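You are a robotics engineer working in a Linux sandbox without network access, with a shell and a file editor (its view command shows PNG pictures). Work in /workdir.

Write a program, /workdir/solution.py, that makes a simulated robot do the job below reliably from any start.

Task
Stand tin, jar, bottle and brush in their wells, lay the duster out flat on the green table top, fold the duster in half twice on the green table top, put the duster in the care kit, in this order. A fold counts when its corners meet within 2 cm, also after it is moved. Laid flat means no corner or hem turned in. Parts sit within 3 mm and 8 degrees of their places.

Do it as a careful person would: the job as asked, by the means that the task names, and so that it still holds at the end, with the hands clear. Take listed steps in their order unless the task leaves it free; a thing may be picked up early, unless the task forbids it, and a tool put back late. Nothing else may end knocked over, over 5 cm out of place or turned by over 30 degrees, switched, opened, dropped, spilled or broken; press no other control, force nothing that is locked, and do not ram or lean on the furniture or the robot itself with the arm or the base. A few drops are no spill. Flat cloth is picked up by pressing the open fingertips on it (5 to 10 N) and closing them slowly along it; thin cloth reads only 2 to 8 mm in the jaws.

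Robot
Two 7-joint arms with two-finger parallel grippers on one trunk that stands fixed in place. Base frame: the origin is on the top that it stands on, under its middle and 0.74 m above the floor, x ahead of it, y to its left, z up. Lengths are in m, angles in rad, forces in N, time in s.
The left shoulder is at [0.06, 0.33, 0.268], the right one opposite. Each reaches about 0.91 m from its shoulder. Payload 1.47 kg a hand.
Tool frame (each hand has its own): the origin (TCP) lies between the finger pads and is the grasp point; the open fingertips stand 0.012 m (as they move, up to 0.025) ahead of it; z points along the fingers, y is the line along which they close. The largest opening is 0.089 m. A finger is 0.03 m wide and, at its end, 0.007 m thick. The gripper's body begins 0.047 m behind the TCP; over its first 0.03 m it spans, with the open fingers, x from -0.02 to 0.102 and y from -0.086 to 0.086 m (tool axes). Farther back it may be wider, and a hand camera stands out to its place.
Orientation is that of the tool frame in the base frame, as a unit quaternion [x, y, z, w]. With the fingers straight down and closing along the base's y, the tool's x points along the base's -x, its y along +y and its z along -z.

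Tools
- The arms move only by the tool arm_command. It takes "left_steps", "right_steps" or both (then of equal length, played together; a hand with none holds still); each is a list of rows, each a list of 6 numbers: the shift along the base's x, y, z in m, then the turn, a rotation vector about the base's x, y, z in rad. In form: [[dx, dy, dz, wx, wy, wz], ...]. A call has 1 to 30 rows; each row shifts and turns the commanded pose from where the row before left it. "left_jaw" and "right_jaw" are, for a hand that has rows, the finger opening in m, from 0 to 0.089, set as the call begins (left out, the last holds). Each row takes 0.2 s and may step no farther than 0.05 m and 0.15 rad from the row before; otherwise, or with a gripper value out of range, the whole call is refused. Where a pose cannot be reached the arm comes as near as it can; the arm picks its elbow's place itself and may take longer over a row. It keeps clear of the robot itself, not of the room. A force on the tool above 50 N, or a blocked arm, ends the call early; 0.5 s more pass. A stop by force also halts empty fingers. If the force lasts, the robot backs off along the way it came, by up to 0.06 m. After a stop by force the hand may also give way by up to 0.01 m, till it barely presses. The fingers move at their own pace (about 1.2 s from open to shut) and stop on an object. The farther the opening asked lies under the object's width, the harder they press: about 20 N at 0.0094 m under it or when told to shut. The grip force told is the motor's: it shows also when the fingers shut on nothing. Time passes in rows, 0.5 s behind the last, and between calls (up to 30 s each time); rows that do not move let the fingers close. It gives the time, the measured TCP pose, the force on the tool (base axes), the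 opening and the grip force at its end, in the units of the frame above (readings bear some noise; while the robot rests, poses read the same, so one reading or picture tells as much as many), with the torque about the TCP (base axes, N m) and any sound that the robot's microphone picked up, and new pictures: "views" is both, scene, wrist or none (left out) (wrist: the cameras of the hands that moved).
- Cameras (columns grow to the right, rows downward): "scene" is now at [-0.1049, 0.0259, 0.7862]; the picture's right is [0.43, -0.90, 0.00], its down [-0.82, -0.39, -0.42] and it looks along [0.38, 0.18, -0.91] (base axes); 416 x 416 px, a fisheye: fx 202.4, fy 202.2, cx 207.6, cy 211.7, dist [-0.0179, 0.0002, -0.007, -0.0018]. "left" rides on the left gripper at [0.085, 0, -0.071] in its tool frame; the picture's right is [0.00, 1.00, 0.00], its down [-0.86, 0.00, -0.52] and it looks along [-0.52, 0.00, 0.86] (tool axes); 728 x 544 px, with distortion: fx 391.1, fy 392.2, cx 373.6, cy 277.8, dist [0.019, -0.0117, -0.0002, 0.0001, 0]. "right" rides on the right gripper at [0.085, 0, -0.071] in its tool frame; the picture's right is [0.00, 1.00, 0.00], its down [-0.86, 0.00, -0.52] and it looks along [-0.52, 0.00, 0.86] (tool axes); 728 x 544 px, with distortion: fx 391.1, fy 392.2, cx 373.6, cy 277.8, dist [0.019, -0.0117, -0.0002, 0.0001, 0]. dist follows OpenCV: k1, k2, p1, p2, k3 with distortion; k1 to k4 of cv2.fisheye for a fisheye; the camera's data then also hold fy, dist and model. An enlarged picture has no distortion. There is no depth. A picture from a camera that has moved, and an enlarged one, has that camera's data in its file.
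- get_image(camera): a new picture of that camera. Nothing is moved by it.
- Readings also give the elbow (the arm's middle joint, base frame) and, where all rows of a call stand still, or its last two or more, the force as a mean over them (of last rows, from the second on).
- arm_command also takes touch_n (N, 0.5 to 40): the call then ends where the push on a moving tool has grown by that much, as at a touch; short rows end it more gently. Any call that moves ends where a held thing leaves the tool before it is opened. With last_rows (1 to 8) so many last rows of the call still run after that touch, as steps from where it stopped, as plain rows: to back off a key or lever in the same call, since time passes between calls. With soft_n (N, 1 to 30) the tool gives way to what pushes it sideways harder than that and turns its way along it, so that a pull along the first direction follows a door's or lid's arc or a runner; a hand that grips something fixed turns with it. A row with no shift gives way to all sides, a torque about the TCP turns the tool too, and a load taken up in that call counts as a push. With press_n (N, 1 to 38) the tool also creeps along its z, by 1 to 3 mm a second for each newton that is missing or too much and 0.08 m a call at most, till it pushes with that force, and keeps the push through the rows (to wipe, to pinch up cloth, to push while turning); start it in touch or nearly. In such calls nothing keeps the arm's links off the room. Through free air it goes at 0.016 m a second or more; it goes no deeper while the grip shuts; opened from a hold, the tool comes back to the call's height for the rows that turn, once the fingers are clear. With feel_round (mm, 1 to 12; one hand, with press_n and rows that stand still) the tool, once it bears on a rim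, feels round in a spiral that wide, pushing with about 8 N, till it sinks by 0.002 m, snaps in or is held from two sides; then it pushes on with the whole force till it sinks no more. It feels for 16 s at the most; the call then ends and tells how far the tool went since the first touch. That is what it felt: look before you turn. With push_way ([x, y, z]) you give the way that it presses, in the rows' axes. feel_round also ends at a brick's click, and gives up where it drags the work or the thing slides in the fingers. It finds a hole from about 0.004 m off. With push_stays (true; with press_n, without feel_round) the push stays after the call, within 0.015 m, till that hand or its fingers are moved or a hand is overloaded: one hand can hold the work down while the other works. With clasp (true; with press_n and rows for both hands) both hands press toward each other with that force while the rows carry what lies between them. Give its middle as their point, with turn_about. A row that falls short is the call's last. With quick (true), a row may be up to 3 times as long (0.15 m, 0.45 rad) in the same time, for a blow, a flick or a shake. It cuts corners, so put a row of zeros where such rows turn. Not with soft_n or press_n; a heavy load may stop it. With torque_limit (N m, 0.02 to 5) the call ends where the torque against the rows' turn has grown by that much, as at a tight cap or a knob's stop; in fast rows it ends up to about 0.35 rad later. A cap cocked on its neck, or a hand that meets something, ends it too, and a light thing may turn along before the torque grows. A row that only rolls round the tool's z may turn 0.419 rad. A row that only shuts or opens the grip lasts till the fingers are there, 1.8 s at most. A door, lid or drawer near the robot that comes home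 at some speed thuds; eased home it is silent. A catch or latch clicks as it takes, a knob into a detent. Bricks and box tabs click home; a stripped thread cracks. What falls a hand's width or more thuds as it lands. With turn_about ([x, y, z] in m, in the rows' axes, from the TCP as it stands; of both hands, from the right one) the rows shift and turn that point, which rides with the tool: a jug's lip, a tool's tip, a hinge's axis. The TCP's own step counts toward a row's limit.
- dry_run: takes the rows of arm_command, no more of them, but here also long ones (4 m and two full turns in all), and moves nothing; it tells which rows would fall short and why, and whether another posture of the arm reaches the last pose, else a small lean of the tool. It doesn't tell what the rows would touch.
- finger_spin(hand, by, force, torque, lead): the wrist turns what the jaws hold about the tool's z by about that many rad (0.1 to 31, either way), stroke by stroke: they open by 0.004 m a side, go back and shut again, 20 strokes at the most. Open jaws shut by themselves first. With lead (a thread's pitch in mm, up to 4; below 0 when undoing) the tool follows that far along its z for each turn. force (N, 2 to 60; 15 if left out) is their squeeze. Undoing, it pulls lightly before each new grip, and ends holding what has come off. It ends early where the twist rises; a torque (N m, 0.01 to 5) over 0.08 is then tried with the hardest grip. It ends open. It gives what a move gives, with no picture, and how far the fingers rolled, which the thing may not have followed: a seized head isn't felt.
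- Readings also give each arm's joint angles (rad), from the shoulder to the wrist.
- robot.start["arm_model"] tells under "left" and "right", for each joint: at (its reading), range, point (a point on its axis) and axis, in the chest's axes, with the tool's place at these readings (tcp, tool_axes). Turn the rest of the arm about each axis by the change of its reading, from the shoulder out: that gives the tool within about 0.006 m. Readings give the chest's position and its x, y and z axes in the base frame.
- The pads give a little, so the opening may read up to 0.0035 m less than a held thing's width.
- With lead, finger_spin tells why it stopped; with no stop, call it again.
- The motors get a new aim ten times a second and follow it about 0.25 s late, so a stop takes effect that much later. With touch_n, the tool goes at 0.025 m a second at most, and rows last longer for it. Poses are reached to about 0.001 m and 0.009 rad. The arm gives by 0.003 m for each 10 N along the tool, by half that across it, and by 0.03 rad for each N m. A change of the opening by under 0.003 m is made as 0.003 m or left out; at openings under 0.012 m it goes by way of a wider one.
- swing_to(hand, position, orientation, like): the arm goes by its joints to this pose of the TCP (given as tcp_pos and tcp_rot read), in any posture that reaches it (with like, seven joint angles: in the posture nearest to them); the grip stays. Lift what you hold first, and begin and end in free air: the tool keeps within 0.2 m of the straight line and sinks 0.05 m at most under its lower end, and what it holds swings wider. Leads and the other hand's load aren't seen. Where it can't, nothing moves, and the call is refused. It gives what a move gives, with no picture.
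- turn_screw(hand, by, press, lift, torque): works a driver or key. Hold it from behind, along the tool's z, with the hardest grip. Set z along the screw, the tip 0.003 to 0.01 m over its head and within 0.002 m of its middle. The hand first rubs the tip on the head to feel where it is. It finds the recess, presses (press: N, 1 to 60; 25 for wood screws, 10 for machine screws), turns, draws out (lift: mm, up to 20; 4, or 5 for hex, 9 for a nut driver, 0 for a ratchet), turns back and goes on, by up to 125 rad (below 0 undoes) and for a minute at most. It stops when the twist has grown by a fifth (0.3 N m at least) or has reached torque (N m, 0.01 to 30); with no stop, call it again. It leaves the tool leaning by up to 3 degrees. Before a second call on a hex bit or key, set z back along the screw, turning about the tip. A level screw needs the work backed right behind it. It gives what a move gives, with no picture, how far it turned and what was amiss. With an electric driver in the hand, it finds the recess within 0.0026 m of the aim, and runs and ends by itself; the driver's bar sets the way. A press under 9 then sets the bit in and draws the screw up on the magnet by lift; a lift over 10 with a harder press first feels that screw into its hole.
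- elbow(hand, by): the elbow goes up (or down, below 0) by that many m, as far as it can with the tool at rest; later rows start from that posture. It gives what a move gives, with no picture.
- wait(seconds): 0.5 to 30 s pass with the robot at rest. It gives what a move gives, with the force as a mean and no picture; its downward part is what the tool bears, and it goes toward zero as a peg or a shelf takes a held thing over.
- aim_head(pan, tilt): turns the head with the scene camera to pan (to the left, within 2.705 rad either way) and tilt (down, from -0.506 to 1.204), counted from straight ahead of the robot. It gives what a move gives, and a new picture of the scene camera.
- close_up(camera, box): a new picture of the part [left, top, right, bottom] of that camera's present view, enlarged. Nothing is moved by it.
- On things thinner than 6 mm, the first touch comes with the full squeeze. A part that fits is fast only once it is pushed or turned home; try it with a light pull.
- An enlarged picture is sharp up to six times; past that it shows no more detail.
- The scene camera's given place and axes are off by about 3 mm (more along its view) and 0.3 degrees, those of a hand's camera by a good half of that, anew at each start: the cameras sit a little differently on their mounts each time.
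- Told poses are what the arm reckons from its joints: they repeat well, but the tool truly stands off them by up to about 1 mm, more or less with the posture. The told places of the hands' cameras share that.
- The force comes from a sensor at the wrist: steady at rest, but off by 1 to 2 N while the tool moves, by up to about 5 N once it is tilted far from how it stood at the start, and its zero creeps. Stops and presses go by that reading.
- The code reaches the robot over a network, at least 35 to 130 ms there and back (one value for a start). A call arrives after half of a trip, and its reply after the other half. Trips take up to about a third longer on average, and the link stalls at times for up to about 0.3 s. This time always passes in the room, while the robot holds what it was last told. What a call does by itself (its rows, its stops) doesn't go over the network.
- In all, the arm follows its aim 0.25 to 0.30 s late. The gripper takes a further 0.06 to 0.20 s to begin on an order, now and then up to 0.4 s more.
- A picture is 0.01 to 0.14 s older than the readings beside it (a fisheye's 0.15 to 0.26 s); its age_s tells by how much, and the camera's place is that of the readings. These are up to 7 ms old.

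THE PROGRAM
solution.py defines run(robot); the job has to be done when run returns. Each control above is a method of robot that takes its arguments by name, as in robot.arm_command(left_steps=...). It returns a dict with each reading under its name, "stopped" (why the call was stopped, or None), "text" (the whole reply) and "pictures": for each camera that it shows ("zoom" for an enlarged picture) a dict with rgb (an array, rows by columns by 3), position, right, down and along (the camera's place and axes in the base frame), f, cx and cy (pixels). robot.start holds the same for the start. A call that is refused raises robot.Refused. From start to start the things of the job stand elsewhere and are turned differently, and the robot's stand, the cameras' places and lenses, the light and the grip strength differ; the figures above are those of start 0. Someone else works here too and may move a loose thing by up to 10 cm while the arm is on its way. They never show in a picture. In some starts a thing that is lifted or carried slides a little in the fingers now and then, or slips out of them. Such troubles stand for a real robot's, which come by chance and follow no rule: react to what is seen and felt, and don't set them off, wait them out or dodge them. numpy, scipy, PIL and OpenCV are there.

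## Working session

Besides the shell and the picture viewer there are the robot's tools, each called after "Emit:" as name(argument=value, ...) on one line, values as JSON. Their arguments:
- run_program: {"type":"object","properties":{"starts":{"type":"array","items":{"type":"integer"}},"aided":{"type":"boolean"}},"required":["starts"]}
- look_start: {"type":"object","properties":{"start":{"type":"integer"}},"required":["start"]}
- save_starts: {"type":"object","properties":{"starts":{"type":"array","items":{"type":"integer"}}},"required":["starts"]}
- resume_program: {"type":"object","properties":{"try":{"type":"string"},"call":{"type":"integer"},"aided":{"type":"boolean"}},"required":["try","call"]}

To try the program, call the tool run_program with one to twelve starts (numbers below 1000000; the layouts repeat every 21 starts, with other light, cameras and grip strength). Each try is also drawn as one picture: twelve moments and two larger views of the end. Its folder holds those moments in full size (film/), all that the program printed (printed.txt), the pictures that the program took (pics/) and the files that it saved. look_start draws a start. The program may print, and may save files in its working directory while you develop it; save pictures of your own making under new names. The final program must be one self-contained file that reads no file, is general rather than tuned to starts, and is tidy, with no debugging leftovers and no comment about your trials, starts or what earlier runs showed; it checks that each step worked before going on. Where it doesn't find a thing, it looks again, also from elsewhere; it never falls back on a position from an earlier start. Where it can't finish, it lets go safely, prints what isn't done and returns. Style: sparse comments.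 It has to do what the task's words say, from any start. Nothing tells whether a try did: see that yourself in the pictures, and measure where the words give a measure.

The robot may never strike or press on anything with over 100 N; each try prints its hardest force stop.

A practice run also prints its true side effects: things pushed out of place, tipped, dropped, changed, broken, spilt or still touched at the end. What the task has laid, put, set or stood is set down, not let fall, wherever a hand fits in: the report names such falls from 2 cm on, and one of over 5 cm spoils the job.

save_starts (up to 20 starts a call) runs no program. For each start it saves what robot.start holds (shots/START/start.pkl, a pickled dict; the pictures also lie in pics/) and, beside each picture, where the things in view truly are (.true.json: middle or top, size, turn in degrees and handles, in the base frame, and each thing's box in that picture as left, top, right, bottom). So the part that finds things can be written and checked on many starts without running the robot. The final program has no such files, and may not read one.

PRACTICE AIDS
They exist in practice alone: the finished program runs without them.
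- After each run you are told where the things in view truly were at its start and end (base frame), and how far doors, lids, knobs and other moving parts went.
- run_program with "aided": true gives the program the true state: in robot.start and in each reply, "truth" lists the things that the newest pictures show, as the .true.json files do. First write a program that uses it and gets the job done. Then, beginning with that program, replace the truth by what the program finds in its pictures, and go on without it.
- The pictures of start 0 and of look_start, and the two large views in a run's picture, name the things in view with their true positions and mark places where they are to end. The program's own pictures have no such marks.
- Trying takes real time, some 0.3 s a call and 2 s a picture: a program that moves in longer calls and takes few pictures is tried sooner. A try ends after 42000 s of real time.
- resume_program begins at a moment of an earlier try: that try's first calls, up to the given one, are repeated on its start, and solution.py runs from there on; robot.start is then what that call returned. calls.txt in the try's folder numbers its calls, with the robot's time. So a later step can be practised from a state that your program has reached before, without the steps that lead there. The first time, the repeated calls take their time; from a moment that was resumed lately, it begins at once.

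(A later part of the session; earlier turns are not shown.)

```bash
cd /workdir && cat src/60_items.py src/65_outline.py
```

```text
# ---------------------------------------------------------------- standing the items in their wells

def grasp_pose(item, pose, yaw, pitch):
    R = down(yaw, pitch)
    tip = pose[0] + max(item.tip - 0.004 * abs(pitch), 0.016) * UP
    return tip - tip_length(item.width) * R[:, 2], R


def hover_over(item, grasp):
    return grasp[0] + max(0.075, item.height + 0.005) * UP, grasp[1]


def hidden(rig, item, grasp):
    """Whether another thing stands between the hand's camera and the item."""
    sight_line = beads((grasp[0] + grasp[1] @ LENS, rig.poses[item.name][0] + item.height * UP, 0.012, 8))
    return any(gap(sight_line, spheres) < 0 for name, spheres in rig.things.items() if name != item.name)


def grasps(rig, item, hand, pitch):
    """Ways (yaw, opening) to take the item at this pitch, the roomiest first."""
    pose, found = rig.poses[item.name], []
    bearing = rig.arms[hand].bearing(pose[0])
    yaws = bearing + np.arange(-7, 8) * 0.3 if item.round else angle_of(pose[1][:, 0]) + np.array([0, np.pi])
    for yaw, spare in itertools.product(yaws, (0.022, 0.012)):
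        grasp = grasp_pose(item, pose, yaw, pitch)
        for q in rig.postures(hand, *grasp, item.width + spare, ignore=item.name):
            if rig.trace(hand, q, line(grasp, hover_over(item, grasp)), item.width + spare, ignore=item.name):
                room = min(rig.room(hand, q, item.width + spare + 0.01, ignore=item.name), 0.004)
                cost = 0.001 * abs(wrap(yaw - bearing)) + 0.008 * hidden(rig, item, grasp) + rig.chance.uniform(0, 0.001)
                found.append((room + 0.5 * spare - cost, yaw, item.width + spare))
                break
    return [way[1:] for way in sorted(found, reverse=True)]


def follow_item(rig, item, hand, pose):
    p, R, share, _ = fit_edges(rig.look(hand), item.edges, *pose, [0.004, 0.004, 0.004, 0.005, 0.005, 0.05])
    return (p, R) if share > 0.45 else None


def take(rig, item, hand, yaw, pitch, jaw):
    """Close the fingers on the item; gives its pose in the tool's frame."""
    def reachable(q):
        return rig.trace(hand, q, line(hover, grasp), jaw, ignore=item.name) is not None

    grasp = grasp_pose(item, rig.poses[item.name], yaw, pitch)
    hover = hover_over(item, grasp)
    if not rig.travel(hand, *hover, jaw, reachable):
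        return None
    before, view = rig.poses[item.name], rig.look(hand)
    pose = rig.find(view, item, plan_grid(before[0][:2], 0.15, 0.002))
    if pose is None:
        raise Retry(f"the {item.name} is not where it was")
    turn = 0.0 if item.round else wrap(2 * (angle_of(pose[1][:, 0]) - yaw)) / 2
    if norm(pose[0] - before[0]) > 0.015 or abs(turn) > 0.2:
        raise Retry(f"the {item.name} has moved")
    rig.note(item, pose)
    grasp = grasp_pose(item, pose, yaw + turn, pitch)
    over = grasp[0] + (item.height - item.tip + 0.02) * UP
    rig.move(hand, over, grasp[1])
    stopped = rig.move(hand, *grasp, step=0.005, touch_n=5)["stopped"]
    if not stopped and not rig.arrived(hand, *grasp, 0.003):
        rig.move(hand, *hover, step=0.02)
        return None
    seen = follow_item(rig, item, hand, pose) or hidden(rig, item, grasp) and pose
    if stopped or not seen or abs((seen[0] - rig.pose(hand)[0]) @ grasp[1][:, 1]) > 0.007:
        rig.move(hand, *hover, step=0.02)
        raise Retry(f"the {item.name} is not between the fingers")
    rig.set_jaws({hand: item.width - 0.01})
    if not holds(rig, item, hand):
        let_go(rig, item, hand, 0.02)
        raise Retry(f"the {item.name} is not gripped squarely")
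    seen = follow_item(rig, item, hand, seen) or seen
    rig.forget(item)
    return compose(inverse(rig.pose(hand)), seen)


def holds(rig, item, hand):
    return -0.004 < rig.opening(hand) - item.width < 0.002 and rig.state[hand + "_finger_force"] > 5


def let_go(rig, item, hand, spare):
    rig.set_jaws({hand: min(0.089, max(item.width, rig.opening(hand)) + spare)})
    rig.shift(hand, (item.height - item.tip + 0.004) * UP, step=0.008)
    rig.shift(hand, max(0.135 - rig.pose(hand)[0][2], 0.03) * UP)


def carry_path(rig, item, hand, grip, goal, q=None, start=None):
    """A low way for the held item to a tool pose where it stands; the way ends above that pose."""
    start, q = (rig.pose(hand), rig.joints(hand)) if start is None else (start, q)
    foot, goal_foot = compose(start, grip)[0], compose(goal, grip)[0]
    others = np.vstack([s for name, s in rig.things.items() if name != item.name] + [TRUNK])
    others = np.vstack([others, np.c_[at(rig.cloth, 0.03), np.full(len(rig.cloth), 0.02)]])
    ahead = at(goal[0] - start[0], 0.0)
    aside, opening = np.cross(UP, unit(ahead)), item.width + 0.004
    bends = [(0.5, 0.0)] + [(t, s * d) for d in (0.05, 0.1, 0.15) for t in (0.5, 0.85, 0.15, 1.15) for s in (-1, 1)]
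    for height, long_way, (t, shift) in itertools.product((0.006, 0.038, 0.048, 0.064, 0.108), (False, True), bends):
        rise, end = start[0] + max(height - foot[2], 0) * UP, goal[0] + (height - goal_foot[2]) * UP
        level = line((rise, start[1]), (end, goal[1]), step=0.02, turn=0.1, long_way=long_way)
        level = line((rise, start[1]), (end, goal[1]), step=(norm(ahead) + 1e-3) / (len(level) + 14 * abs(shift) / 0.15),
                     turn=0.1, long_way=long_way)
        s = np.arange(1, len(level) + 1) / len(level)
        bend = (shift * aside + (t - 0.5) * ahead * (shift != 0)) * (4 * s * (1 - s))[:, None]
        level = [(p + b, R) for (p, R), b in zip(level, bend)]
        loads = [item.spheres(*compose(pose, grip)) for pose in level]
        if all(gap(load, others) > 0.005 and rig.ground(load + [0, 0, 0, 0.01]).max() < height - 0.003 for load in loads):
            path = line(start, (rise, start[1]), step=0.012) + level
            postures = rig.trace(hand, q, path, opening, ignore=item.name)
            if postures and rig.trace(hand, postures[-1], line(level[-1], goal, step=0.02), opening, ignore=item.name):
                return path
    return None


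def well_poses(rig, item, grip, hand):
    """Tool poses that stand the held item in its well, the roomiest first."""
    found, well = [], placed(item.well, rig.kit)
    tool = inverse(grip)
    for quarter in range(0, 4, 1 if item.round else 2):
        yaw = rig.kit[2] + quarter * np.pi / 2
        if item.round:
            yaw -= angle_of(perp(tool[1][:2, 1]))
        goal = compose(upright(well, yaw, WELL_FLOOR), tool)
        for q in rig.postures(hand, *goal, item.width + 0.004, ignore=item.name):
            fingers = hand_spheres(*goal, item.width + 0.004)
            room = min([gap(fingers, s) for name, s in rig.things.items() if name != item.name] + [0.012])
            across = abs(goal[1][:2, 1] @ heading(rig.kit[2]))
            turn = abs(wrap(angle_of(goal[1][:, 0]) - rig.arms[hand].bearing(well)))
            found.append((room + 0.01 * across * (item.name == "tin") - 0.001 * turn, goal))
            break
    return [goal for _, goal in sorted(found, key=lambda entry: -entry[0])]


def free_poses(rig, item, grip, hand):
    """Tool poses that stand the held item on a free spot where the right hand can take it from above."""
    spots, here = rig.table_grid(0.02).reshape(-1, 2), compose(rig.pose(hand), grip)
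    x0, x1, y0, y1 = rig.table
    taken = np.vstack([s[:, :2] for s in rig.things.values()] + [rig.cloth, TRUNK[:4, :2]])
    room = np.minimum(cdist(spots, taken).min(1), (np.abs(local(spots, rig.kit)) - KIT_HALF).max(1) + 0.01)
    reach = np.linalg.norm(spots - rig.arms["right"].shoulder[:2], axis=1)
    usable = (room > 0.045) & (reach > 0.25) & (reach < 0.5) & (spots[:, 0] > 0.13) & (spots[:, 0] < x1 - 0.05) \
        & (spots[:, 1] > y0 + 0.05)
    cost = np.linalg.norm(spots - here[0][:2], axis=1) - 6 * np.minimum(room, 0.08)
    arm, tool = rig.arms[hand], inverse(grip)
    for spot in spots[usable][np.argsort(cost[usable])][:12]:
        for offset in (0.0, 0.6, -0.6, 1.2, -1.2, 1.8, -1.8):
            goal = compose(upright(spot, arm.bearing(spot) + offset - angle_of(-perp(-tool[1][:2, 1]))), tool)
            if next(rig.postures(hand, *goal, item.width + 0.016), None) is not None:
                yield goal


def carry(rig, item, hand, grip, goals):
    for goal in goals:
        path = carry_path(rig, item, hand, grip, goal)
        if path:
            rig.glide({hand: path})
            if not holds(rig, item, hand):
                rig.move(hand, at(rig.pose(hand)[0], 0.15), step=0.02)
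                raise Retry(f"the {item.name} slipped from the fingers")
            return rig.arrived(hand, *path[-1])
    return False


def set_down(rig, item, hand):
    p = rig.pose(hand)[0]
    rig.move(hand, at(p, tip_length(item.width) + 0.004), step=0.003, touch_n=3)
    let_go(rig, item, hand, 0.014)


def sight(rig, item, hand, grip):
    """From one picture, the kit's pose and the held item's pose in the tool's frame, where it may have slid."""
    view, tool = rig.look(hand), rig.pose(hand)
    fit = fit_edges(view, item.edges, *compose(tool, grip), [0.001, 0.0004, 0.001, 0.004, 0.02, 0.002], (5, 3, 2), tool[1])
    if fit[2] < 0.8:
        for tilt, drop, aside in itertools.product((0.0, 0.15, -0.15), (0.0, 0.007), (0.0, 0.007, -0.007)):
            guess = compose(tool, compose((np.array([aside, 0, drop]), turned([0, tilt, 0])), grip))
            wide = fit_edges(view, item.edges, *guess, [0.005, 0.0005, 0.005, 0.004, 0.1, 0.002], (16, 8, 4, 2), tool[1])
            if wide[2] > fit[2] + 0.1 and wide[3] > fit[3]:
                fit = wide
    if fit[2] > 0.5:
        grip = compose(inverse(tool), fit[:2])
    print('   share', round(fit[2], 2), fit[3], (grip[0] * 1000).round(1), 'err ')
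    rig.things[item.name] = item.spheres(*compose(tool, grip))
    kit = rig.fit_kit(view)
    rig.forget(item)
    return kit, grip


def insert(rig, item, hand, grip):
    """Line the held item up with its well by sight and lower it in. False if the kit is not under the hand."""
    for nudge in [np.zeros(2)] * 2 + [0.0008 * heading(a) for a in (1.6, 4.7, 0, 3.1)]:
        for height in (0.033, 0.029, 0.027, 0.027, 0.027):
            kit, grip = sight(rig, item, hand, grip)
            if not holds(rig, item, hand):
                raise Retry(f"the {item.name} slipped from the fingers")
            if kit is None:
                return False
            foot, R = compose(inverse(kit), compose(rig.pose(hand), grip))
            print(item.name, 'err', ((foot - at(item.well, 0)) * 1000).round(2), 'lean', round(lean(R), 4), round(angle_of(R[:, 0]), 3))
            if norm(foot[:2] - item.well) > 0.012:
                return False
            yaw = angle_of(R[:, 0]) if item.round else np.pi * round(angle_of(R[:, 0]) / np.pi)
            aim = compose(compose(kit, upright(item.well + nudge, yaw, height)), inverse(grip))
            if height < 0.028 and foot[2] < 0.03 and norm(foot[:2] - item.well - nudge) < 0.0005 and lean(R) < 0.015:
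                break
            rig.move(hand, *aim, step=0.004)
        top = rig.pose(hand)[0][2]
        rig.move(hand, aim[0] - (height - WELL_FLOOR + 0.004) * UP, aim[1], step=0.002, touch_n=4)
        depth = compose(inverse(kit), compose(rig.pose(hand), grip))[0][2]
        print('depth', round(depth, 4), rig.force(hand))
        if depth < WELL_FLOOR + 0.0025:
            return True
        rig.move(hand, at(rig.pose(hand)[0], top + 0.007), step=0.004)
    return False


def seated(rig, item, view):
    """Whether this view shows the item down in its well, rather than on top of the insert."""
    def edges(eye):
        return [edge for edge in item.edges(eye) if (edge.points[:, 2] > INSERT_TOP - WELL_FLOOR).all()]

    rig.filled.add(item.name)
    rig.note(item, upright(placed(item.well, rig.kit), rig.kit[2], WELL_FLOOR))
    kit = rig.fit_kit(view)
    play = 0.0007 if kit else 0.002
    low, high = (fit_edges(view, edges, *compose(kit or upright(rig.kit, rig.kit[2]), upright(item.well, 0.0, z)),
                           [play, play, play, 0.01, 0.01, 0.02], (6, 4, 3)) for z in (WELL_FLOOR, INSERT_TOP))
    if low[2] > max(0.5, high[2]) and lean(low[1]) < 0.08:
        return True
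    rig.filled.remove(item.name)
    return False


def pick(rig, item):
    for hand, pitches in (("right", (0.0, -0.15, -0.3, -0.45, -0.6, 0.2)), ("left", (0.0, 0.25, -0.25, 0.5))):
        if hand == "left":
            rig.park("right")
        for pitch in pitches:
            for yaw, jaw in grasps(rig, item, hand, pitch)[:3]:
                taken = take(rig, item, hand, yaw, pitch, jaw)
                if taken:
                    print('took', item.name, hand, round(yaw, 2), pitch, round(jaw, 3))
                    return hand, pitch, taken
    raise Retry(f"no way to take the {item.name}")


def stand_once(rig, item):
    if rig.survey([item]):
        raise Retry(f"the {item.name} or the kit is not in sight")
    if norm(local(rig.poses[item.name][0], rig.kit) - item.well) < 0.006:
        over = placed(item.well + [0.03, 0], rig.kit)
        if seated(rig, item, rig.outlook("right", at(over, 0.17), down(rig.arms["right"].bearing(over)))):
            return True
    if "right" not in rig.mounts:
        rig.calibrate("right", placed(INSERT / 2, rig.kit))
    hand, pitch, grip = pick(rig, item)
    try:
        for _ in range(3 if hand == "right" and abs(pitch) < 0.25 else 0):
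            if not carry(rig, item, hand, grip, well_poses(rig, item, grip, hand)):
                break
            if insert(rig, item, hand, grip):
                let_go(rig, item, hand, 0.004)
                return seated(rig, item, rig.look(hand))
    finally:
        if holds(rig, item, hand):
            carry(rig, item, hand, grip, free_poses(rig, item, grip, hand))
            set_down(rig, item, hand)
    return False


def stand(rig, item):
    for _ in range(8):
        try:
            if stand_once(rig, item):
                return
        except Retry as trouble:
            print(trouble)
    raise GiveUp(f"the {item.name} is not in its well")


# ---------------------------------------------------------------- the duster's outline

SIDE, CELL = 0.289, 0.0015


class Corner:
    """A convex bend of the outline. Its quality tells how much it looks like one of the cloth's own corners."""

    def __init__(self, rim, index):
        def legs(near, far):
            steps = np.arange(int(near / CELL), int(far / CELL))
            return [rim[(index + sign * steps) % len(rim)] for sign in (1, -1)]

        self.index, self.point = index, rim[index]
        near, far = ([unit(leg.mean(0) - self.point) for leg in legs(*span)] for span in ((0.008, 0.02), (0.03, 0.055)))
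        self.angle, tip = (np.arccos(np.clip(a @ b, -1, 1)) for a, b in (far, near))
        self.inward = unit(perp(far[0] - far[1]))
        bent = max(abs(cross2(a, b)) for a, b in zip(near, far))
        square = np.interp(np.degrees(self.angle), [25, 60, 80, 98, 125, 160], [0.55, 0.6, 1.0, 1.0, 0.35, 0.1])
        self.quality = square * np.interp(tip - self.angle, [0.15, 0.7], [1.0, 0.7]) * np.interp(bent, [0.15, 0.5], [1.0, 0.8])


class Outline:
    def __init__(self, grid, mask):
        self.grid, self.mask, self.points = grid, mask, grid[mask]
        self.area, self.centre = mask.sum() * CELL ** 2, grid[mask].mean(0)
        self.depth = ndimage.distance_transform_edt(mask) * CELL
        rim = max(cv2.findContours(mask.astype(np.uint8), cv2.RETR_EXTERNAL, cv2.CHAIN_APPROX_NONE)[0], key=len)[:, 0]
        rim = ndimage.gaussian_filter1d(grid[rim[:, 1], rim[:, 0]], 0.8, axis=0, mode="wrap")
        rim = rim if cross2(rim, np.roll(rim, -1, 0)).sum() > 0 else rim[::-1]
        run = np.r_[0, np.linalg.norm(np.diff(rim, axis=0), axis=1).cumsum()]
        self.rim = rim = np.stack([np.interp(np.arange(0, run[-1], CELL), run, v) for v in rim.T], -1)
        bend = sum(np.arctan2(cross2(a, b), (a * b).sum(1))
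                   for a, b in ((rim - np.roll(rim, k, 0), np.roll(rim, -k, 0) - rim) for k in (6, 20))) / 2
        peaks = np.flatnonzero((bend == ndimage.maximum_filter1d(bend, 41, mode="wrap")) & (bend > 0.4))
        self.corners = [Corner(rim, index) for index in peaks]

    def inside(self, points):
        """How deep in the outline the points lie."""
        where = (np.asarray(points) - self.grid[0, 0]) / CELL
        return ndimage.map_coordinates(self.depth, np.moveaxis(np.atleast_2d(where), -1, 0), order=1)

    def waviness(self, a, b):
        """How far the rim between two corners strays from a straight line."""
        rim, count = np.roll(self.rim, -a.index, 0), (b.index - a.index) % len(self.rim)
        return min(np.abs(cross2(part - a.point, unit(b.point - a.point))).max() for part in (rim[:count + 1], rim[count:]))

    def chord(self, a, b):
        """The ends of the outline's chord on the line through two points."""
        points = a + np.arange(-0.2, 0.5, 0.001)[:, None] * unit(b - a)
        inside = self.inside(points) > CELL / 2
        return points[inside][[0, -1]] if inside.any() else np.array([a, a])

    def quad(self):
        """The four points of the rim that reach farthest toward the corners of its box, counterclockwise."""
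        yaw = np.radians(cv2.minAreaRect(self.rim.astype(np.float32))[2])
        return np.array([self.rim[(self.rim @ heading(yaw + (k + 0.5) * np.pi / 2)).argmax()] for k in range(4)])

    def size(self):
        """The sides of its box, the shorter first."""
        return np.sort(cv2.minAreaRect(self.rim.astype(np.float32))[1])

    def frame(self):
        """The points where the hems, drawn on straight, would meet."""
        quad, found = self.quad(), []
        for k, point in enumerate(quad):
            normals, offsets = [], []
            for step in (1, -1):
                along, way = unit(quad[(k + step) % 4] - point), self.rim - point
                hem = self.rim[(np.abs(way @ along - 0.075) < 0.045) & (np.abs(way @ perp(along)) < 0.03)]
                normals.append(np.linalg.svd(hem - hem.mean(0), full_matrices=False)[2][1] if len(hem) > 20 else perp(along))
                offsets.append(normals[-1] @ (hem.mean(0) if len(hem) > 20 else point))
            found.append(np.linalg.lstsq(normals, offsets, rcond=None)[0])
        return np.array(found)

    def shortfalls(self):
        """How far the rim stays behind each of those points."""
        frame = self.frame()
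        outs = unit(frame - self.centre)
        return (frame * outs).sum(1) - (self.rim @ outs.T).max(0)

    def widths(self):
        """From hem to hem, at several places along each pair of hems."""
        a, b, c, d = self.frame()
        return np.array([[norm(np.diff(self.chord(p + t * (q - p), s + t * (r - s)), axis=0)) for t in np.linspace(0.1, 0.9, 8)]
                         for p, q, r, s in ((a, b, c, d), (b, c, d, a))])


def sides_of(quad):
    return np.linalg.norm(np.roll(quad, -1, 0) - quad, axis=1)


def cloth_in(view, points, kit):
    """How far the points show cloth, with the pale sheen on its folds, and how far they are in sight."""
    (orange, seen), warm = view.sample("orange", points), view.sample("warm", points)[0]
    sheen = ndimage.binary_dilation(orange > 0.5, iterations=3) & ~box(KIT_HALF)(local(points, kit))
    return np.where(sheen, warm, orange), seen


def outline_in(views, grid, kit):
    """The cloth's outline from these views, or None, and the points of it that border on what is not in sight."""
    hits, seen = np.zeros((2,) + grid.shape[:2], np.float32)
    for view in views:
        more, shown = cloth_in(view, at(grid, 0.003 + TRAY_FLOOR * box(KIT_HALF)(local(grid, kit))), kit)
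        hits, seen = np.where((shown > 0.99) & (seen <= 0.99), more, hits), np.maximum(seen, shown)
    labels, count = ndimage.label(ndimage.binary_opening(hits > 0.5, iterations=1))
    if not count:
        return None, []
    mask = ndimage.binary_fill_holes(labels == 1 + np.bincount(labels.ravel())[1:].argmax())
    if mask.sum() * CELL ** 2 < 0.002:
        return None, []
    return Outline(grid, mask), grid[ndimage.binary_dilation(mask, iterations=3) & ~mask & (seen < 0.99)]


def view_from_above(rig, spot, height):
    """A picture with the spot in the gap between the fingers."""
    for hand, yaw in itertools.product(HANDS, (0.0, -0.4, 0.4, -0.8)):
        R = down(yaw, 0.42)
        p = at(spot, height) - R @ LENS
        if rig.park(other(hand)) and rig.travel(hand, p, R, 0.089):
            return rig.look(hand)
    return rig.outlook("left", *PARKED["left"])


def overlook(rig, height=0.46):
    """The duster's whole outline as it lies now."""
    x0, x1, y0, y1 = rig.table + [0, 0.08, 0, 0]
    y0 = min(y0, rig.kit[1] - 0.2)
    grid = plan_grid([(x0 + x1) / 2, (y0 + y1) / 2], [(x1 - x0) / 2, (y1 - y0) / 2], CELL)
    spot = rig.cloth.mean(0) if len(rig.cloth) else np.array([0.35, 0.15])
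    views, outline = [], None
    for elsewhere in ([0.35, 0.15], [0.35, -0.15], [0.25, 0.25], [0.45, 0.0]):
        views.append(view_from_above(rig, np.clip(spot, [0.3, -0.32], [0.5, 0.25]), height))
        rig.extend_table(views[-1])
        rig.fit_kit(views[-1])
        outline, cut = outline_in(views, grid, rig.kit)
        if outline and len(cut) < 20:
            break
        spot, height = (np.array(elsewhere), 0.46) if outline is None else ((cut.mean(0) + outline.centre) / 2, height)
    if outline is None or len(cut) > 150:
        raise Retry("the duster is not in sight")
    rig.cloth = outline.points[::40]
    return outline


def measure(rig, height):
    """The outline as seen from straight above its middle."""
    before, outline = rig.cloth.mean(0) if len(rig.cloth) else np.zeros(2), overlook(rig, height)
    return outline if norm(outline.centre - before) < 0.025 else overlook(rig, height)


def check_unmoved(rig, hands, outline):
    """From the waiting hands' cameras, see that the cloth under them still has this outline."""
    for hand in hands:
        grid = plan_grid(tips(rig, hand)[:2], 0.08, CELL)
        hits, seen = cloth_in(rig.look(hand), at(grid, 0.004), rig.kit)
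        known, shown = outline.inside(grid) > 0, seen > 0.99
        if (known & (hits > 0.5) & shown).sum() < 0.7 * ((known | (hits > 0.5)) & shown).sum():
            raise Retry("the duster has moved")
```

```bash
cd /workdir && cat src/70_hands.py src/80_flatten.py
```

```text
# ---------------------------------------------------------------- handling cloth

NOBODY = np.zeros((0, 4))


def tip_pose(point, R, opening=0.0):
    """The tool pose with the fingertips over a point and their lowest corner at its height."""
    return point + 0.015 * abs(R[2, 0]) * UP - tip_length(opening) * R[:, 2], R


def follows(rig, hand, q, poses, jaw):
    """Whether one arm can go down with open fingers to the third of these poses, and on with shut ones."""
    postures = rig.trace(hand, q, line(*poses[:3]), jaw, NOBODY) and rig.trace(hand, q, line(*poses), 0.01, NOBODY)
    return bool(postures) and (hand == "right" or all(abs(q[1]) > 0.25 and q[3] < 2.84 for q in postures))


class Errand:
    """One hand's poses for a move on the cloth: over it, just above it, and on with shut fingers."""

    def __init__(self, rig, hand, poses, jaw, paired=False):
        aside = [0, -0.12 * (paired and hand == "right"), 0]
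        self.rig, self.hand, self.jaw = rig, hand, jaw
        self.poses = [(at(poses[0][0] + aside, 0.17), poses[0][1])] + poses

    def suits(self, q):
        return follows(self.rig, self.hand, q, self.poses, self.jaw)

    def postures(self):
        found = self.rig.postures(self.hand, *self.poses[0], self.jaw, NOBODY)
        return list(itertools.islice(filter(self.suits, found), 3))


def stops_of(errands):
    return [dict(zip((errand.hand for errand in errands), poses)) for poses in zip(*(errand.poses for errand in errands))]


def agree(rig, errands, postures):
    stops, jaw = stops_of(errands), max(errand.jaw for errand in errands)
    return all(rig.trace_both(together(*part), postures, opening, strict=True)
               for part, opening in ((stops[:3], jaw), (stops, 0.01)))


def rehearse(rig, errands):
    """Postures from which the hands can play their errands together, or None."""
    if not all(errand.postures for errand in errands):
        return None
    if len(errands) == 1:
        rig.park(other(errands[0].hand))
    choices = itertools.product(*([(errand.hand, q) for q in errand.postures] for errand in errands))
    return next((choice for choice in map(dict, choices) if agree(rig, errands, choice)), None)


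def get_ready(rig, errands):
    """Bring the empty hands over the cloth, in postures that suit their errands."""
    postures = rehearse(rig, errands)
    if postures is None:
        return False
    if len(errands) == 2:
        rig.park("right")
    for errand in errands:
        def suits(q):
            return errand.suits(q) and agree(rig, errands, postures | {errand.hand: q})

        if not rig.travel(errand.hand, *errand.poses[0], errand.jaw, suits):
            return False
        postures[errand.hand] = rig.joints(errand.hand)
    play(rig, stops_of(errands)[1], jaws={errand.hand: errand.jaw for errand in errands})
    return True


def can_play(rig, *stops):
    return rig.trace_both(together({hand: rig.aims[hand] for hand in stops[0]}, *stops), give=0.01) is not None


def play(rig, *stops, step=0.04, jaws=None, **options):
    if not can_play(rig, *stops):
        raise Retry("the arms cannot make that move")
    paths = together({hand: rig.aims[hand] for hand in stops[0]}, *stops, step=step)
    reply = rig.glide(paths, jaws, **options)
    if not reply["stopped"] and any(norm(rig.pose(hand)[0] - path[-1][0]) > 0.02 for hand, path in paths.items()):
        raise Retry("an arm fell short")
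    return reply


def convey(rig, *stops):
    """Play these stops; where one hand loses the cloth, the other takes it on."""
    for _ in range(3):
        if not play(rig, *stops, step=0.03)["stopped"]:
            return
        if not any(holding(rig, hand) for hand in stops[0]):
            break
        nearest = np.argmin([sum(norm(p - rig.aims[hand][0]) for hand, (p, _) in stop.items()) for stop in stops])
        stops = stops[min(nearest + 1, len(stops) - 1):]
    raise Retry("the duster slipped from the fingers")


def press(rig, hands, force, **options):
    """Lower the fingers from just above the cloth till they press on it."""
    for _ in range(8):
        before = [rig.pose(hand)[0][2] for hand in hands]
        rig.call("arm_command", **{hand + "_steps": [STILL] * 5 for hand in hands}, press_n=force, push_way=[0, 0, -1], **options)
        if all(z - rig.pose(hand)[0][2] < 0.001 for hand, z in zip(hands, before)):
            return


def descend(rig, stop):
    paths = together({hand: rig.aims[hand] for hand in stop}, stop, step=0.01)
    if rig.glide(paths, touch_n=6)["stopped"] and max(tips(rig, hand)[2] for hand in stop) > 0.024:
        raise Retry("something is under the fingers")


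def pinch(rig, hands, force):
    """Gather cloth between the pressing fingers. Only a last close from a narrow gap brings the full squeeze."""
    press(rig, hands, force)
    gaps = {hand: 0.005 for hand in hands}
    for _ in range(3):
        rig.set_jaws(gaps, 5, press_n=force, push_way=[0, 0, -1])
        rig.set_jaws({hand: 0.0 for hand in gaps}, 4, press_n=force, push_way=[0, 0, -1])
        gaps = {hand: max(0.005, rig.opening(hand) + 0.0035) for hand in gaps if rig.state[hand + "_finger_force"] < 12}
        if not gaps:
            return


def take_up(rig, errands, force, tries=3):
    """Go down and pinch; fingers that come up empty try again from a wider gap."""
    for attempt in range(tries):
        stop, jaws = stops_of(errands)[2], {errand.hand: min(errand.jaw + 0.012 * attempt, 0.089) for errand in errands}
        if attempt:
            rig.glide({hand: [(p + 0.008 * UP, R)] for hand, (p, R) in stop.items()})
            rig.set_jaws(jaws)
        descend(rig, stop)
        pinch(rig, list(stop), force + 1.5 * attempt)
        jammed = [hand for hand in stop if rig.opening(hand) > 0.006]
        if jammed:
            rig.glide({hand: [(rig.aims[hand][0] + z * UP, rig.aims[hand][1]) for z in (0.006, 0.012, 0.012, 0.004)] for hand in jammed})
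            weak = [hand for hand in jammed if holding(rig, hand) and rig.state[hand + "_finger_force"] < 12]
            if weak:
                pinch(rig, weak, 3)
        errands = [errand for errand in errands if not holding(rig, errand.hand)]
        if not errands:
            return
    raise Retry("the duster is not between the fingers")


def unpinch(rig, ways, width, force, pull=None):
    """Undo a pinch: press, and part the fingers while each hand follows its way by half of that. A pull takes up slack."""
    press(rig, list(ways), force)
    for jaw in np.linspace(0, width, 1 + round(width / 0.012))[1:]:
        rows = {hand + "_steps": [STILL, [*(jaw - rig.opening(hand)) / 2 * way, 0, 0, 0, 0], STILL] for hand, way in ways.items()}
        rig.call("arm_command", **rows, **{hand + "_jaw": float(jaw) for hand in ways}, press_n=force, push_way=[0, 0, -1])
    if pull is not None:
        rows = {hand + "_steps": [[*(pull + 0.008 * way) / 5, 0, 0, 0, 0]] * 5 for hand, way in ways.items()}
        rig.call("arm_command", **rows, press_n=4, push_way=[0, 0, -1])
    rig.glide({hand: line(rig.aims[hand], (rig.aims[hand][0] + 0.085 * UP, rig.aims[hand][1]), least=6) for hand in ways})


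def tilt_for(rig, hand, point):
    """How far the fingers should lean away from the shoulder, for the arm to reach this point and leave the other room."""
    tilt = np.interp(rig.arms[hand].reach(point) + 0.3 * max(point[2] - 0.12, 0), [0.17, 0.36, 0.58, 0.85], [-0.65, 0, 0, 0.6])
    return max(tilt, np.interp(point[1] - point[0], [-0.26, -0.19], [0, 0.24])) if hand == "right" and point[1] > 0 else tilt


def pitch_for(rig, hand, point, yaw):
    """As much of that lean as keeps both fingertips at one height."""
    along = np.cos(yaw - rig.arms[hand].bearing(point))
    return np.clip(tilt_for(rig, hand, point) * along / (0.85 * along ** 2 + 0.15), -0.55, 0.55)


def level(rig, hand, point, yaw, opening=0.0):
    return tip_pose(point, down(yaw, pitch_for(rig, hand, point, yaw)), opening)


def leaning(rig, hand, point, yaw):
    axis = -perp(heading(rig.arms[hand].bearing(point)))
    return tip_pose(point, turned(at(tilt_for(rig, hand, point) * axis, 0.0)) @ down(yaw))


def tips(rig, hand):
    p, R = rig.aims[hand]
    return p + tip_length(0.0) * R[:, 2]


def tighten(rig, safe, most):
    """Draw the hands apart to a span that the cloth surely has, then on till it pulls; gives the span."""
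    way = unit(at(tips(rig, "left") - tips(rig, "right"), 0.0))

    def span():
        return norm(tips(rig, "left") - tips(rig, "right"))

    def pull_at(goal):
        stop = {hand: (rig.aims[hand][0] + sign * (goal - span()) / 2 * way, rig.aims[hand][1]) for hand, sign in zip(HANDS, (1, -1))}
        play(rig, stop)
        return (rig.force("right") - rig.force("left")) @ way / 2

    if safe < most - 0.01:
        slack = pull_at(safe - 0.01)
        for goal in np.arange(safe, most, 0.007):
            if pull_at(goal) > slack + 0.9:
                return goal - 0.008
    return most


def holding(rig, hand):
    return 0.0004 < rig.opening(hand) < 0.02


def firm(rig, hand):
    """Whether the fingers squeeze a whole ridge."""
    return 0.0012 < rig.opening(hand) < 0.006 and rig.state[hand + "_finger_force"] > 12


def release(rig):
    """Lower what the fingers may hold, open them and lift them clear."""
    def go(hand, by):
        path = line(rig.aims[hand], (rig.aims[hand][0] + by, rig.aims[hand][1]), step=0.02)
        while path and not rig.trace(hand, rig.joints(hand), path, 0.01):
            path.pop()
        with contextlib.suppress(Retry):
            if path:
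                rig.glide({hand: path})

    shut = [hand for hand in HANDS if rig.opening(hand) < 0.025]
    for hand in (hand for hand in shut if holding(rig, hand)):
        go(hand, np.minimum([rig.table[1] - 0.1, 1, 1] - tips(rig, hand), 0) * (tips(rig, hand)[2] > 0.06))
    for hand in (hand for hand in shut if holding(rig, hand) and tips(rig, hand)[2] > 0.06):
        go(hand, (0.045 - tips(rig, hand)[2]) * UP)
    if shut:
        rig.set_jaws({hand: 0.04 for hand in shut})
    for hand in HANDS:
        if tips(rig, hand)[2] < 0.09:
            go(hand, (0.1 - tips(rig, hand)[2]) * UP)
        with contextlib.suppress(Retry):
            rig.get_clear(hand)


# ---------------------------------------------------------------- laying the duster flat

SIGN = {"left": 1, "right": -1}
SPAN, HANG = 0.214, 0.25


def lane(rig):
    """The middle of the free strip of table beside the kit."""
    edge = placed(KIT_HALF * np.array([[1, 1], [1, -1], [-1, 1], [-1, -1]]), rig.kit)[:, 1].max()
    return max(edge + SIDE / 2 + 0.025, 0.12)


class Grip:
    """A pinch in the midst of the cloth; the ridge that it raises runs along out."""

    force, low, clear, jaw = 9, 0.016, 0.36, 0.06

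    def __init__(self, point, yaw):
        self.point, self.yaw, self.out = point, yaw, heading(yaw)

    def approach(self, rig, hand):
        return [level(rig, hand, at(self.point, z), self.yaw, opening)
                for z, opening in ((0.06, self.jaw), (self.low, self.jaw), (0.035, 0.0))]


class Hold(Grip):
    """A pinch across a corner. Its ridge keeps the tip from drooping, so that it does not land tucked under."""

    force, low, clear, jaw = 8, 0.008, 0.2, 0.046

    def __init__(self, corner, flip):
        depth = np.interp(np.degrees(corner.angle), [50, 90, 140], [0.048, 0.041, 0.03])
        super().__init__(corner.point + depth * corner.inward, angle_of(-corner.inward) + flip * np.pi)
        self.out = -corner.inward


def holds_at(corner):
    return [Hold(corner, flip) for flip in (0, 1)]


class Lay:
    """The way of two hands that hang the cloth from a corner each and draw it onto the table, the same face up.
    Toward the robot it is drawn in over the table's far edge, which turns out what is tucked under."""

    def __init__(self, rig, corners):
        across = corners["left"].point - corners["right"].point
        self.rig, self.width = rig, norm(across)
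        self.centre, self.turn = corners["right"].point + across / 2, wrap(np.pi / 2 - angle_of(across))
        self.way = np.sign(sum(corner.inward for corner in corners.values()) @ perp(across))
        self.hang, self.end = (HANG, rig.table[1] - 0.07) if self.way > 0 else (rig.table[1] - 0.06, rig.table[1] - 0.265)

    def out(self, hand):
        return unit([self.way, SIGN[hand]])

    def pose(self, hand, hold, share, centre, z, span):
        change = self.turn + wrap(angle_of(self.out(hand)) - angle_of(hold.out) - self.turn)
        point = centre + SIGN[hand] * span / 2 * heading(np.pi / 2 - (1 - share) * self.turn)
        return (leaning if z > 0.05 else level)(self.rig, hand, at(point, z), hold.yaw + share * change)

    def lift(self, hand, hold):
        hang, span = np.array([self.hang, lane(self.rig)]), np.clip(self.width - 0.095, 0.1, 0.2)
        return [self.pose(hand, hold, share, self.centre + (hang - self.centre) * share ** 2, z, span)
                for share, z in ((0.1, 0.17), (0.55, 0.27), (1, 0.3))]

    def draw(self, hand, hold, span, wipe):
        edge = self.rig.table[1]
        path = ((edge + 0.015, 0.29), (edge + 0.015, 0.14), (edge - 0.1, 0.045)) if wipe else ((self.hang, 0.26),)
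        return [self.pose(hand, hold, 1, np.array([x, lane(self.rig)]), z, span)
                for x, z in path + ((self.end + 0.012 * self.way, 0.03), (self.end, 0.008))]

    def errand(self, hand, hold):
        poses = hold.approach(self.rig, hand) + self.lift(hand, hold) + self.draw(hand, hold, SPAN, self.way < 0)
        aside = at(0.024 * self.out(hand) + [0.02 * self.way, 0], 0.0)
        poses += [(poses[-1][0] + aside + z * UP, poses[-1][1]) for z in (0.0, 0.08)]
        return Errand(self.rig, hand, poses, hold.jaw, True)


def lays(rig, pair):
    """The ways to lay the cloth from this pair of corners, the best first."""
    choices = [dict(zip(HANDS, pair[::order])) for order in (1, -1)]
    for lay, corners in sorted(((Lay(rig, corners), corners) for corners in choices), key=lambda c: abs(c[0].turn) + 0.6 * c[0].way):
        if abs(lay.turn) < 2.3:
            options = [[(hold, lay.errand(hand, hold)) for hold in holds_at(corners[hand])] for hand in HANDS]
            for (left, first), (right, second) in itertools.product(*options):
                yield lay, dict(zip(HANDS, (left, right))), [first, second]


def spread(rig, pair):
    """Hang the cloth from two corners and draw it onto the table. False if the hands cannot get at them."""
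    for lay, holds, errands in lays(rig, pair):
        if get_ready(rig, errands):
            break
    else:
        return False
    print('lay', lay.way, lay.way, round(lay.turn, 2), f'{np.degrees(lay.turn):.0f}')
    take_up(rig, errands, Hold.force)
    convey(rig, *stops_of(errands)[3:7])
    span = tighten(rig, norm(holds["left"].point - holds["right"].point) - 0.025, SPAN)
    wipe = lay.way < 0 and all(holding(rig, hand) for hand in HANDS) and any(firm(rig, hand) for hand in HANDS)
    print('span', round(span, 3), wipe, [(rig.opening(h), rig.state[h + '_finger_force']) for h in HANDS])
    convey(rig, *(dict(zip(HANDS, poses)) for poses in zip(*(lay.draw(hand, holds[hand], span, wipe) for hand in HANDS))))
    unpinch(rig, {hand: lay.out(hand) for hand in HANDS}, Hold.jaw + 0.002, 6, np.array([0.02 * lay.way, 0.0]))
    return True


def draw_out(rig, holds, ways):
    """Hang the cloth from one of these holds and draw it onto the table. False if no hand can get at any."""
    far, near = rig.table[1] - 0.07, rig.table[1] - 0.33
    for way, hand, hold in itertools.product(ways, HANDS[::-1], holds):
        start, end = (near - 0.03, far) if way > 0 else (far, near)
        yaw = hold.yaw + wrap(angle_of([way, 0]) - angle_of(hold.out))
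        poses = hold.approach(rig, hand) + [leaning(rig, hand, at(hold.point, hold.clear), hold.yaw)]
        poses += [leaning(rig, hand, np.array([start, lane(rig), z]), yaw) for z in (0.42, 0.35)]
        poses += [level(rig, hand, np.array([end + t * way, lane(rig), z]), yaw)
                  for t, z in ((0.012, 0.03), (0, 0.008), (0.03, 0.008), (0.03, 0.09))]
        errands = [Errand(rig, hand, poses, hold.jaw)]
        if get_ready(rig, errands):
            take_up(rig, errands, hold.force)
            convey(rig, *stops_of(errands)[3:-2])
            unpinch(rig, {hand: np.array([way, 0.0])}, hold.jaw, 6)
            rig.cloth = np.array([[(far + near) / 2, lane(rig)]])
            return True
    return False


def fetch(rig, outline):
    """Take the cloth wherever the fingers fit, and draw it onto the free part of the table."""
    points = outline.points[outline.depth[outline.mask] > 0.015]
    points = points[points[:, 0] < rig.table[1] - 0.05]
    picks = points[rig.chance.permutation(len(points))[:24]]
    return any(draw_out(rig, [Grip(point, rig.kit[2] + k * np.pi / 2) for k in range(4)], (1, -1)) for point in picks)


def promise(outline, a, b, held):
    """How likely two corners of the outline are neighbouring corners of the cloth, or lead to them."""
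    distance, middle = norm(a.point - b.point), (a.point + b.point) / 2
    fit = np.interp(distance, [0.13, 0.22, SIDE - 0.02, SIDE + 0.012, SIDE + 0.04], [0.0, 0.5, 1.0, 1.0, 0.0])
    again = sum(any(norm(corner.point - point) < 0.07 for point in held) for corner in (a, b))
    if outline.area > 0.9 * SIDE ** 2:
        worth = (1.0, 0.95, 0.85)[again] * np.interp(unit(middle - outline.centre) @ heading(0.8), [0.0, 0.5], [1.0, 0.4])
    else:
        worth = (1.0, 0.9, 0.2)[again]
    return a.quality * b.quality * worth * fit * np.interp(outline.waviness(a, b), [0.008, 0.03], [1.0, 0.7])


def lies_flat(outline, patience):
    if outline.area < 0.98 * SIDE ** 2:
        return False
    widths, play = outline.widths(), 0.0007 * patience
    return widths.min() > max(np.percentile(widths, 80) - 0.007, SIDE - 0.002) - play and outline.shortfalls().max() < 0.005 + play


def lay_anew(rig, outline, held, one_handed):
    """Hang the cloth from its best corners and lay it down; gives the points where it was let go."""
    if box(KIT_HALF)(local(outline.points, rig.kit)).mean() > 0.3 and fetch(rig, outline):
        return []
    share = outline.area / SIDE ** 2
    pairs = [(promise(outline, *pair, held) * rig.chance.uniform(0.85, 1.0), pair)
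             for pair in itertools.combinations(outline.corners, 2)]
    pairs = [pair for score, pair in sorted(pairs, key=lambda entry: -entry[0]) if score > 0]
    if not one_handed and any(spread(rig, pair) for pair in pairs[:5]):
        return [tips(rig, hand)[:2] for hand in HANDS]
    corners = sorted(outline.corners, key=lambda corner: -corner.quality ** 2 * norm(corner.point - outline.centre)
                     * rig.chance.uniform(0.8, 1.0))
    if not any(draw_out(rig, holds_at(corner), (1, -1) if corner.inward[0] < 0 else (-1, 1)) for corner in corners):
        fetch(rig, outline)
    return []


def flatten(rig, anew=False):
    """Gives the outline of the duster, laid flat; with anew it is laid afresh, however it lies."""
    best, stalls, held, near_misses = 0.0, 0, [], 0
    for _ in range(30):
        try:
            outline = overlook(rig)
            share = outline.area / SIDE ** 2
            if not anew and lies_flat(outline, min(near_misses, 4)):
                return outline
            anew, near_misses = False, near_misses + (share > 0.97)
            best, stalls = (share, 0) if share > best + 0.05 else (best, stalls + 1)
            held = lay_anew(rig, outline, held, share < 0.28 or stalls > 3 and share < 0.6)
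            best *= bool(held)
        except Retry as trouble:
            print(trouble)
            release(rig)
    raise GiveUp("the duster is not laid flat")
```

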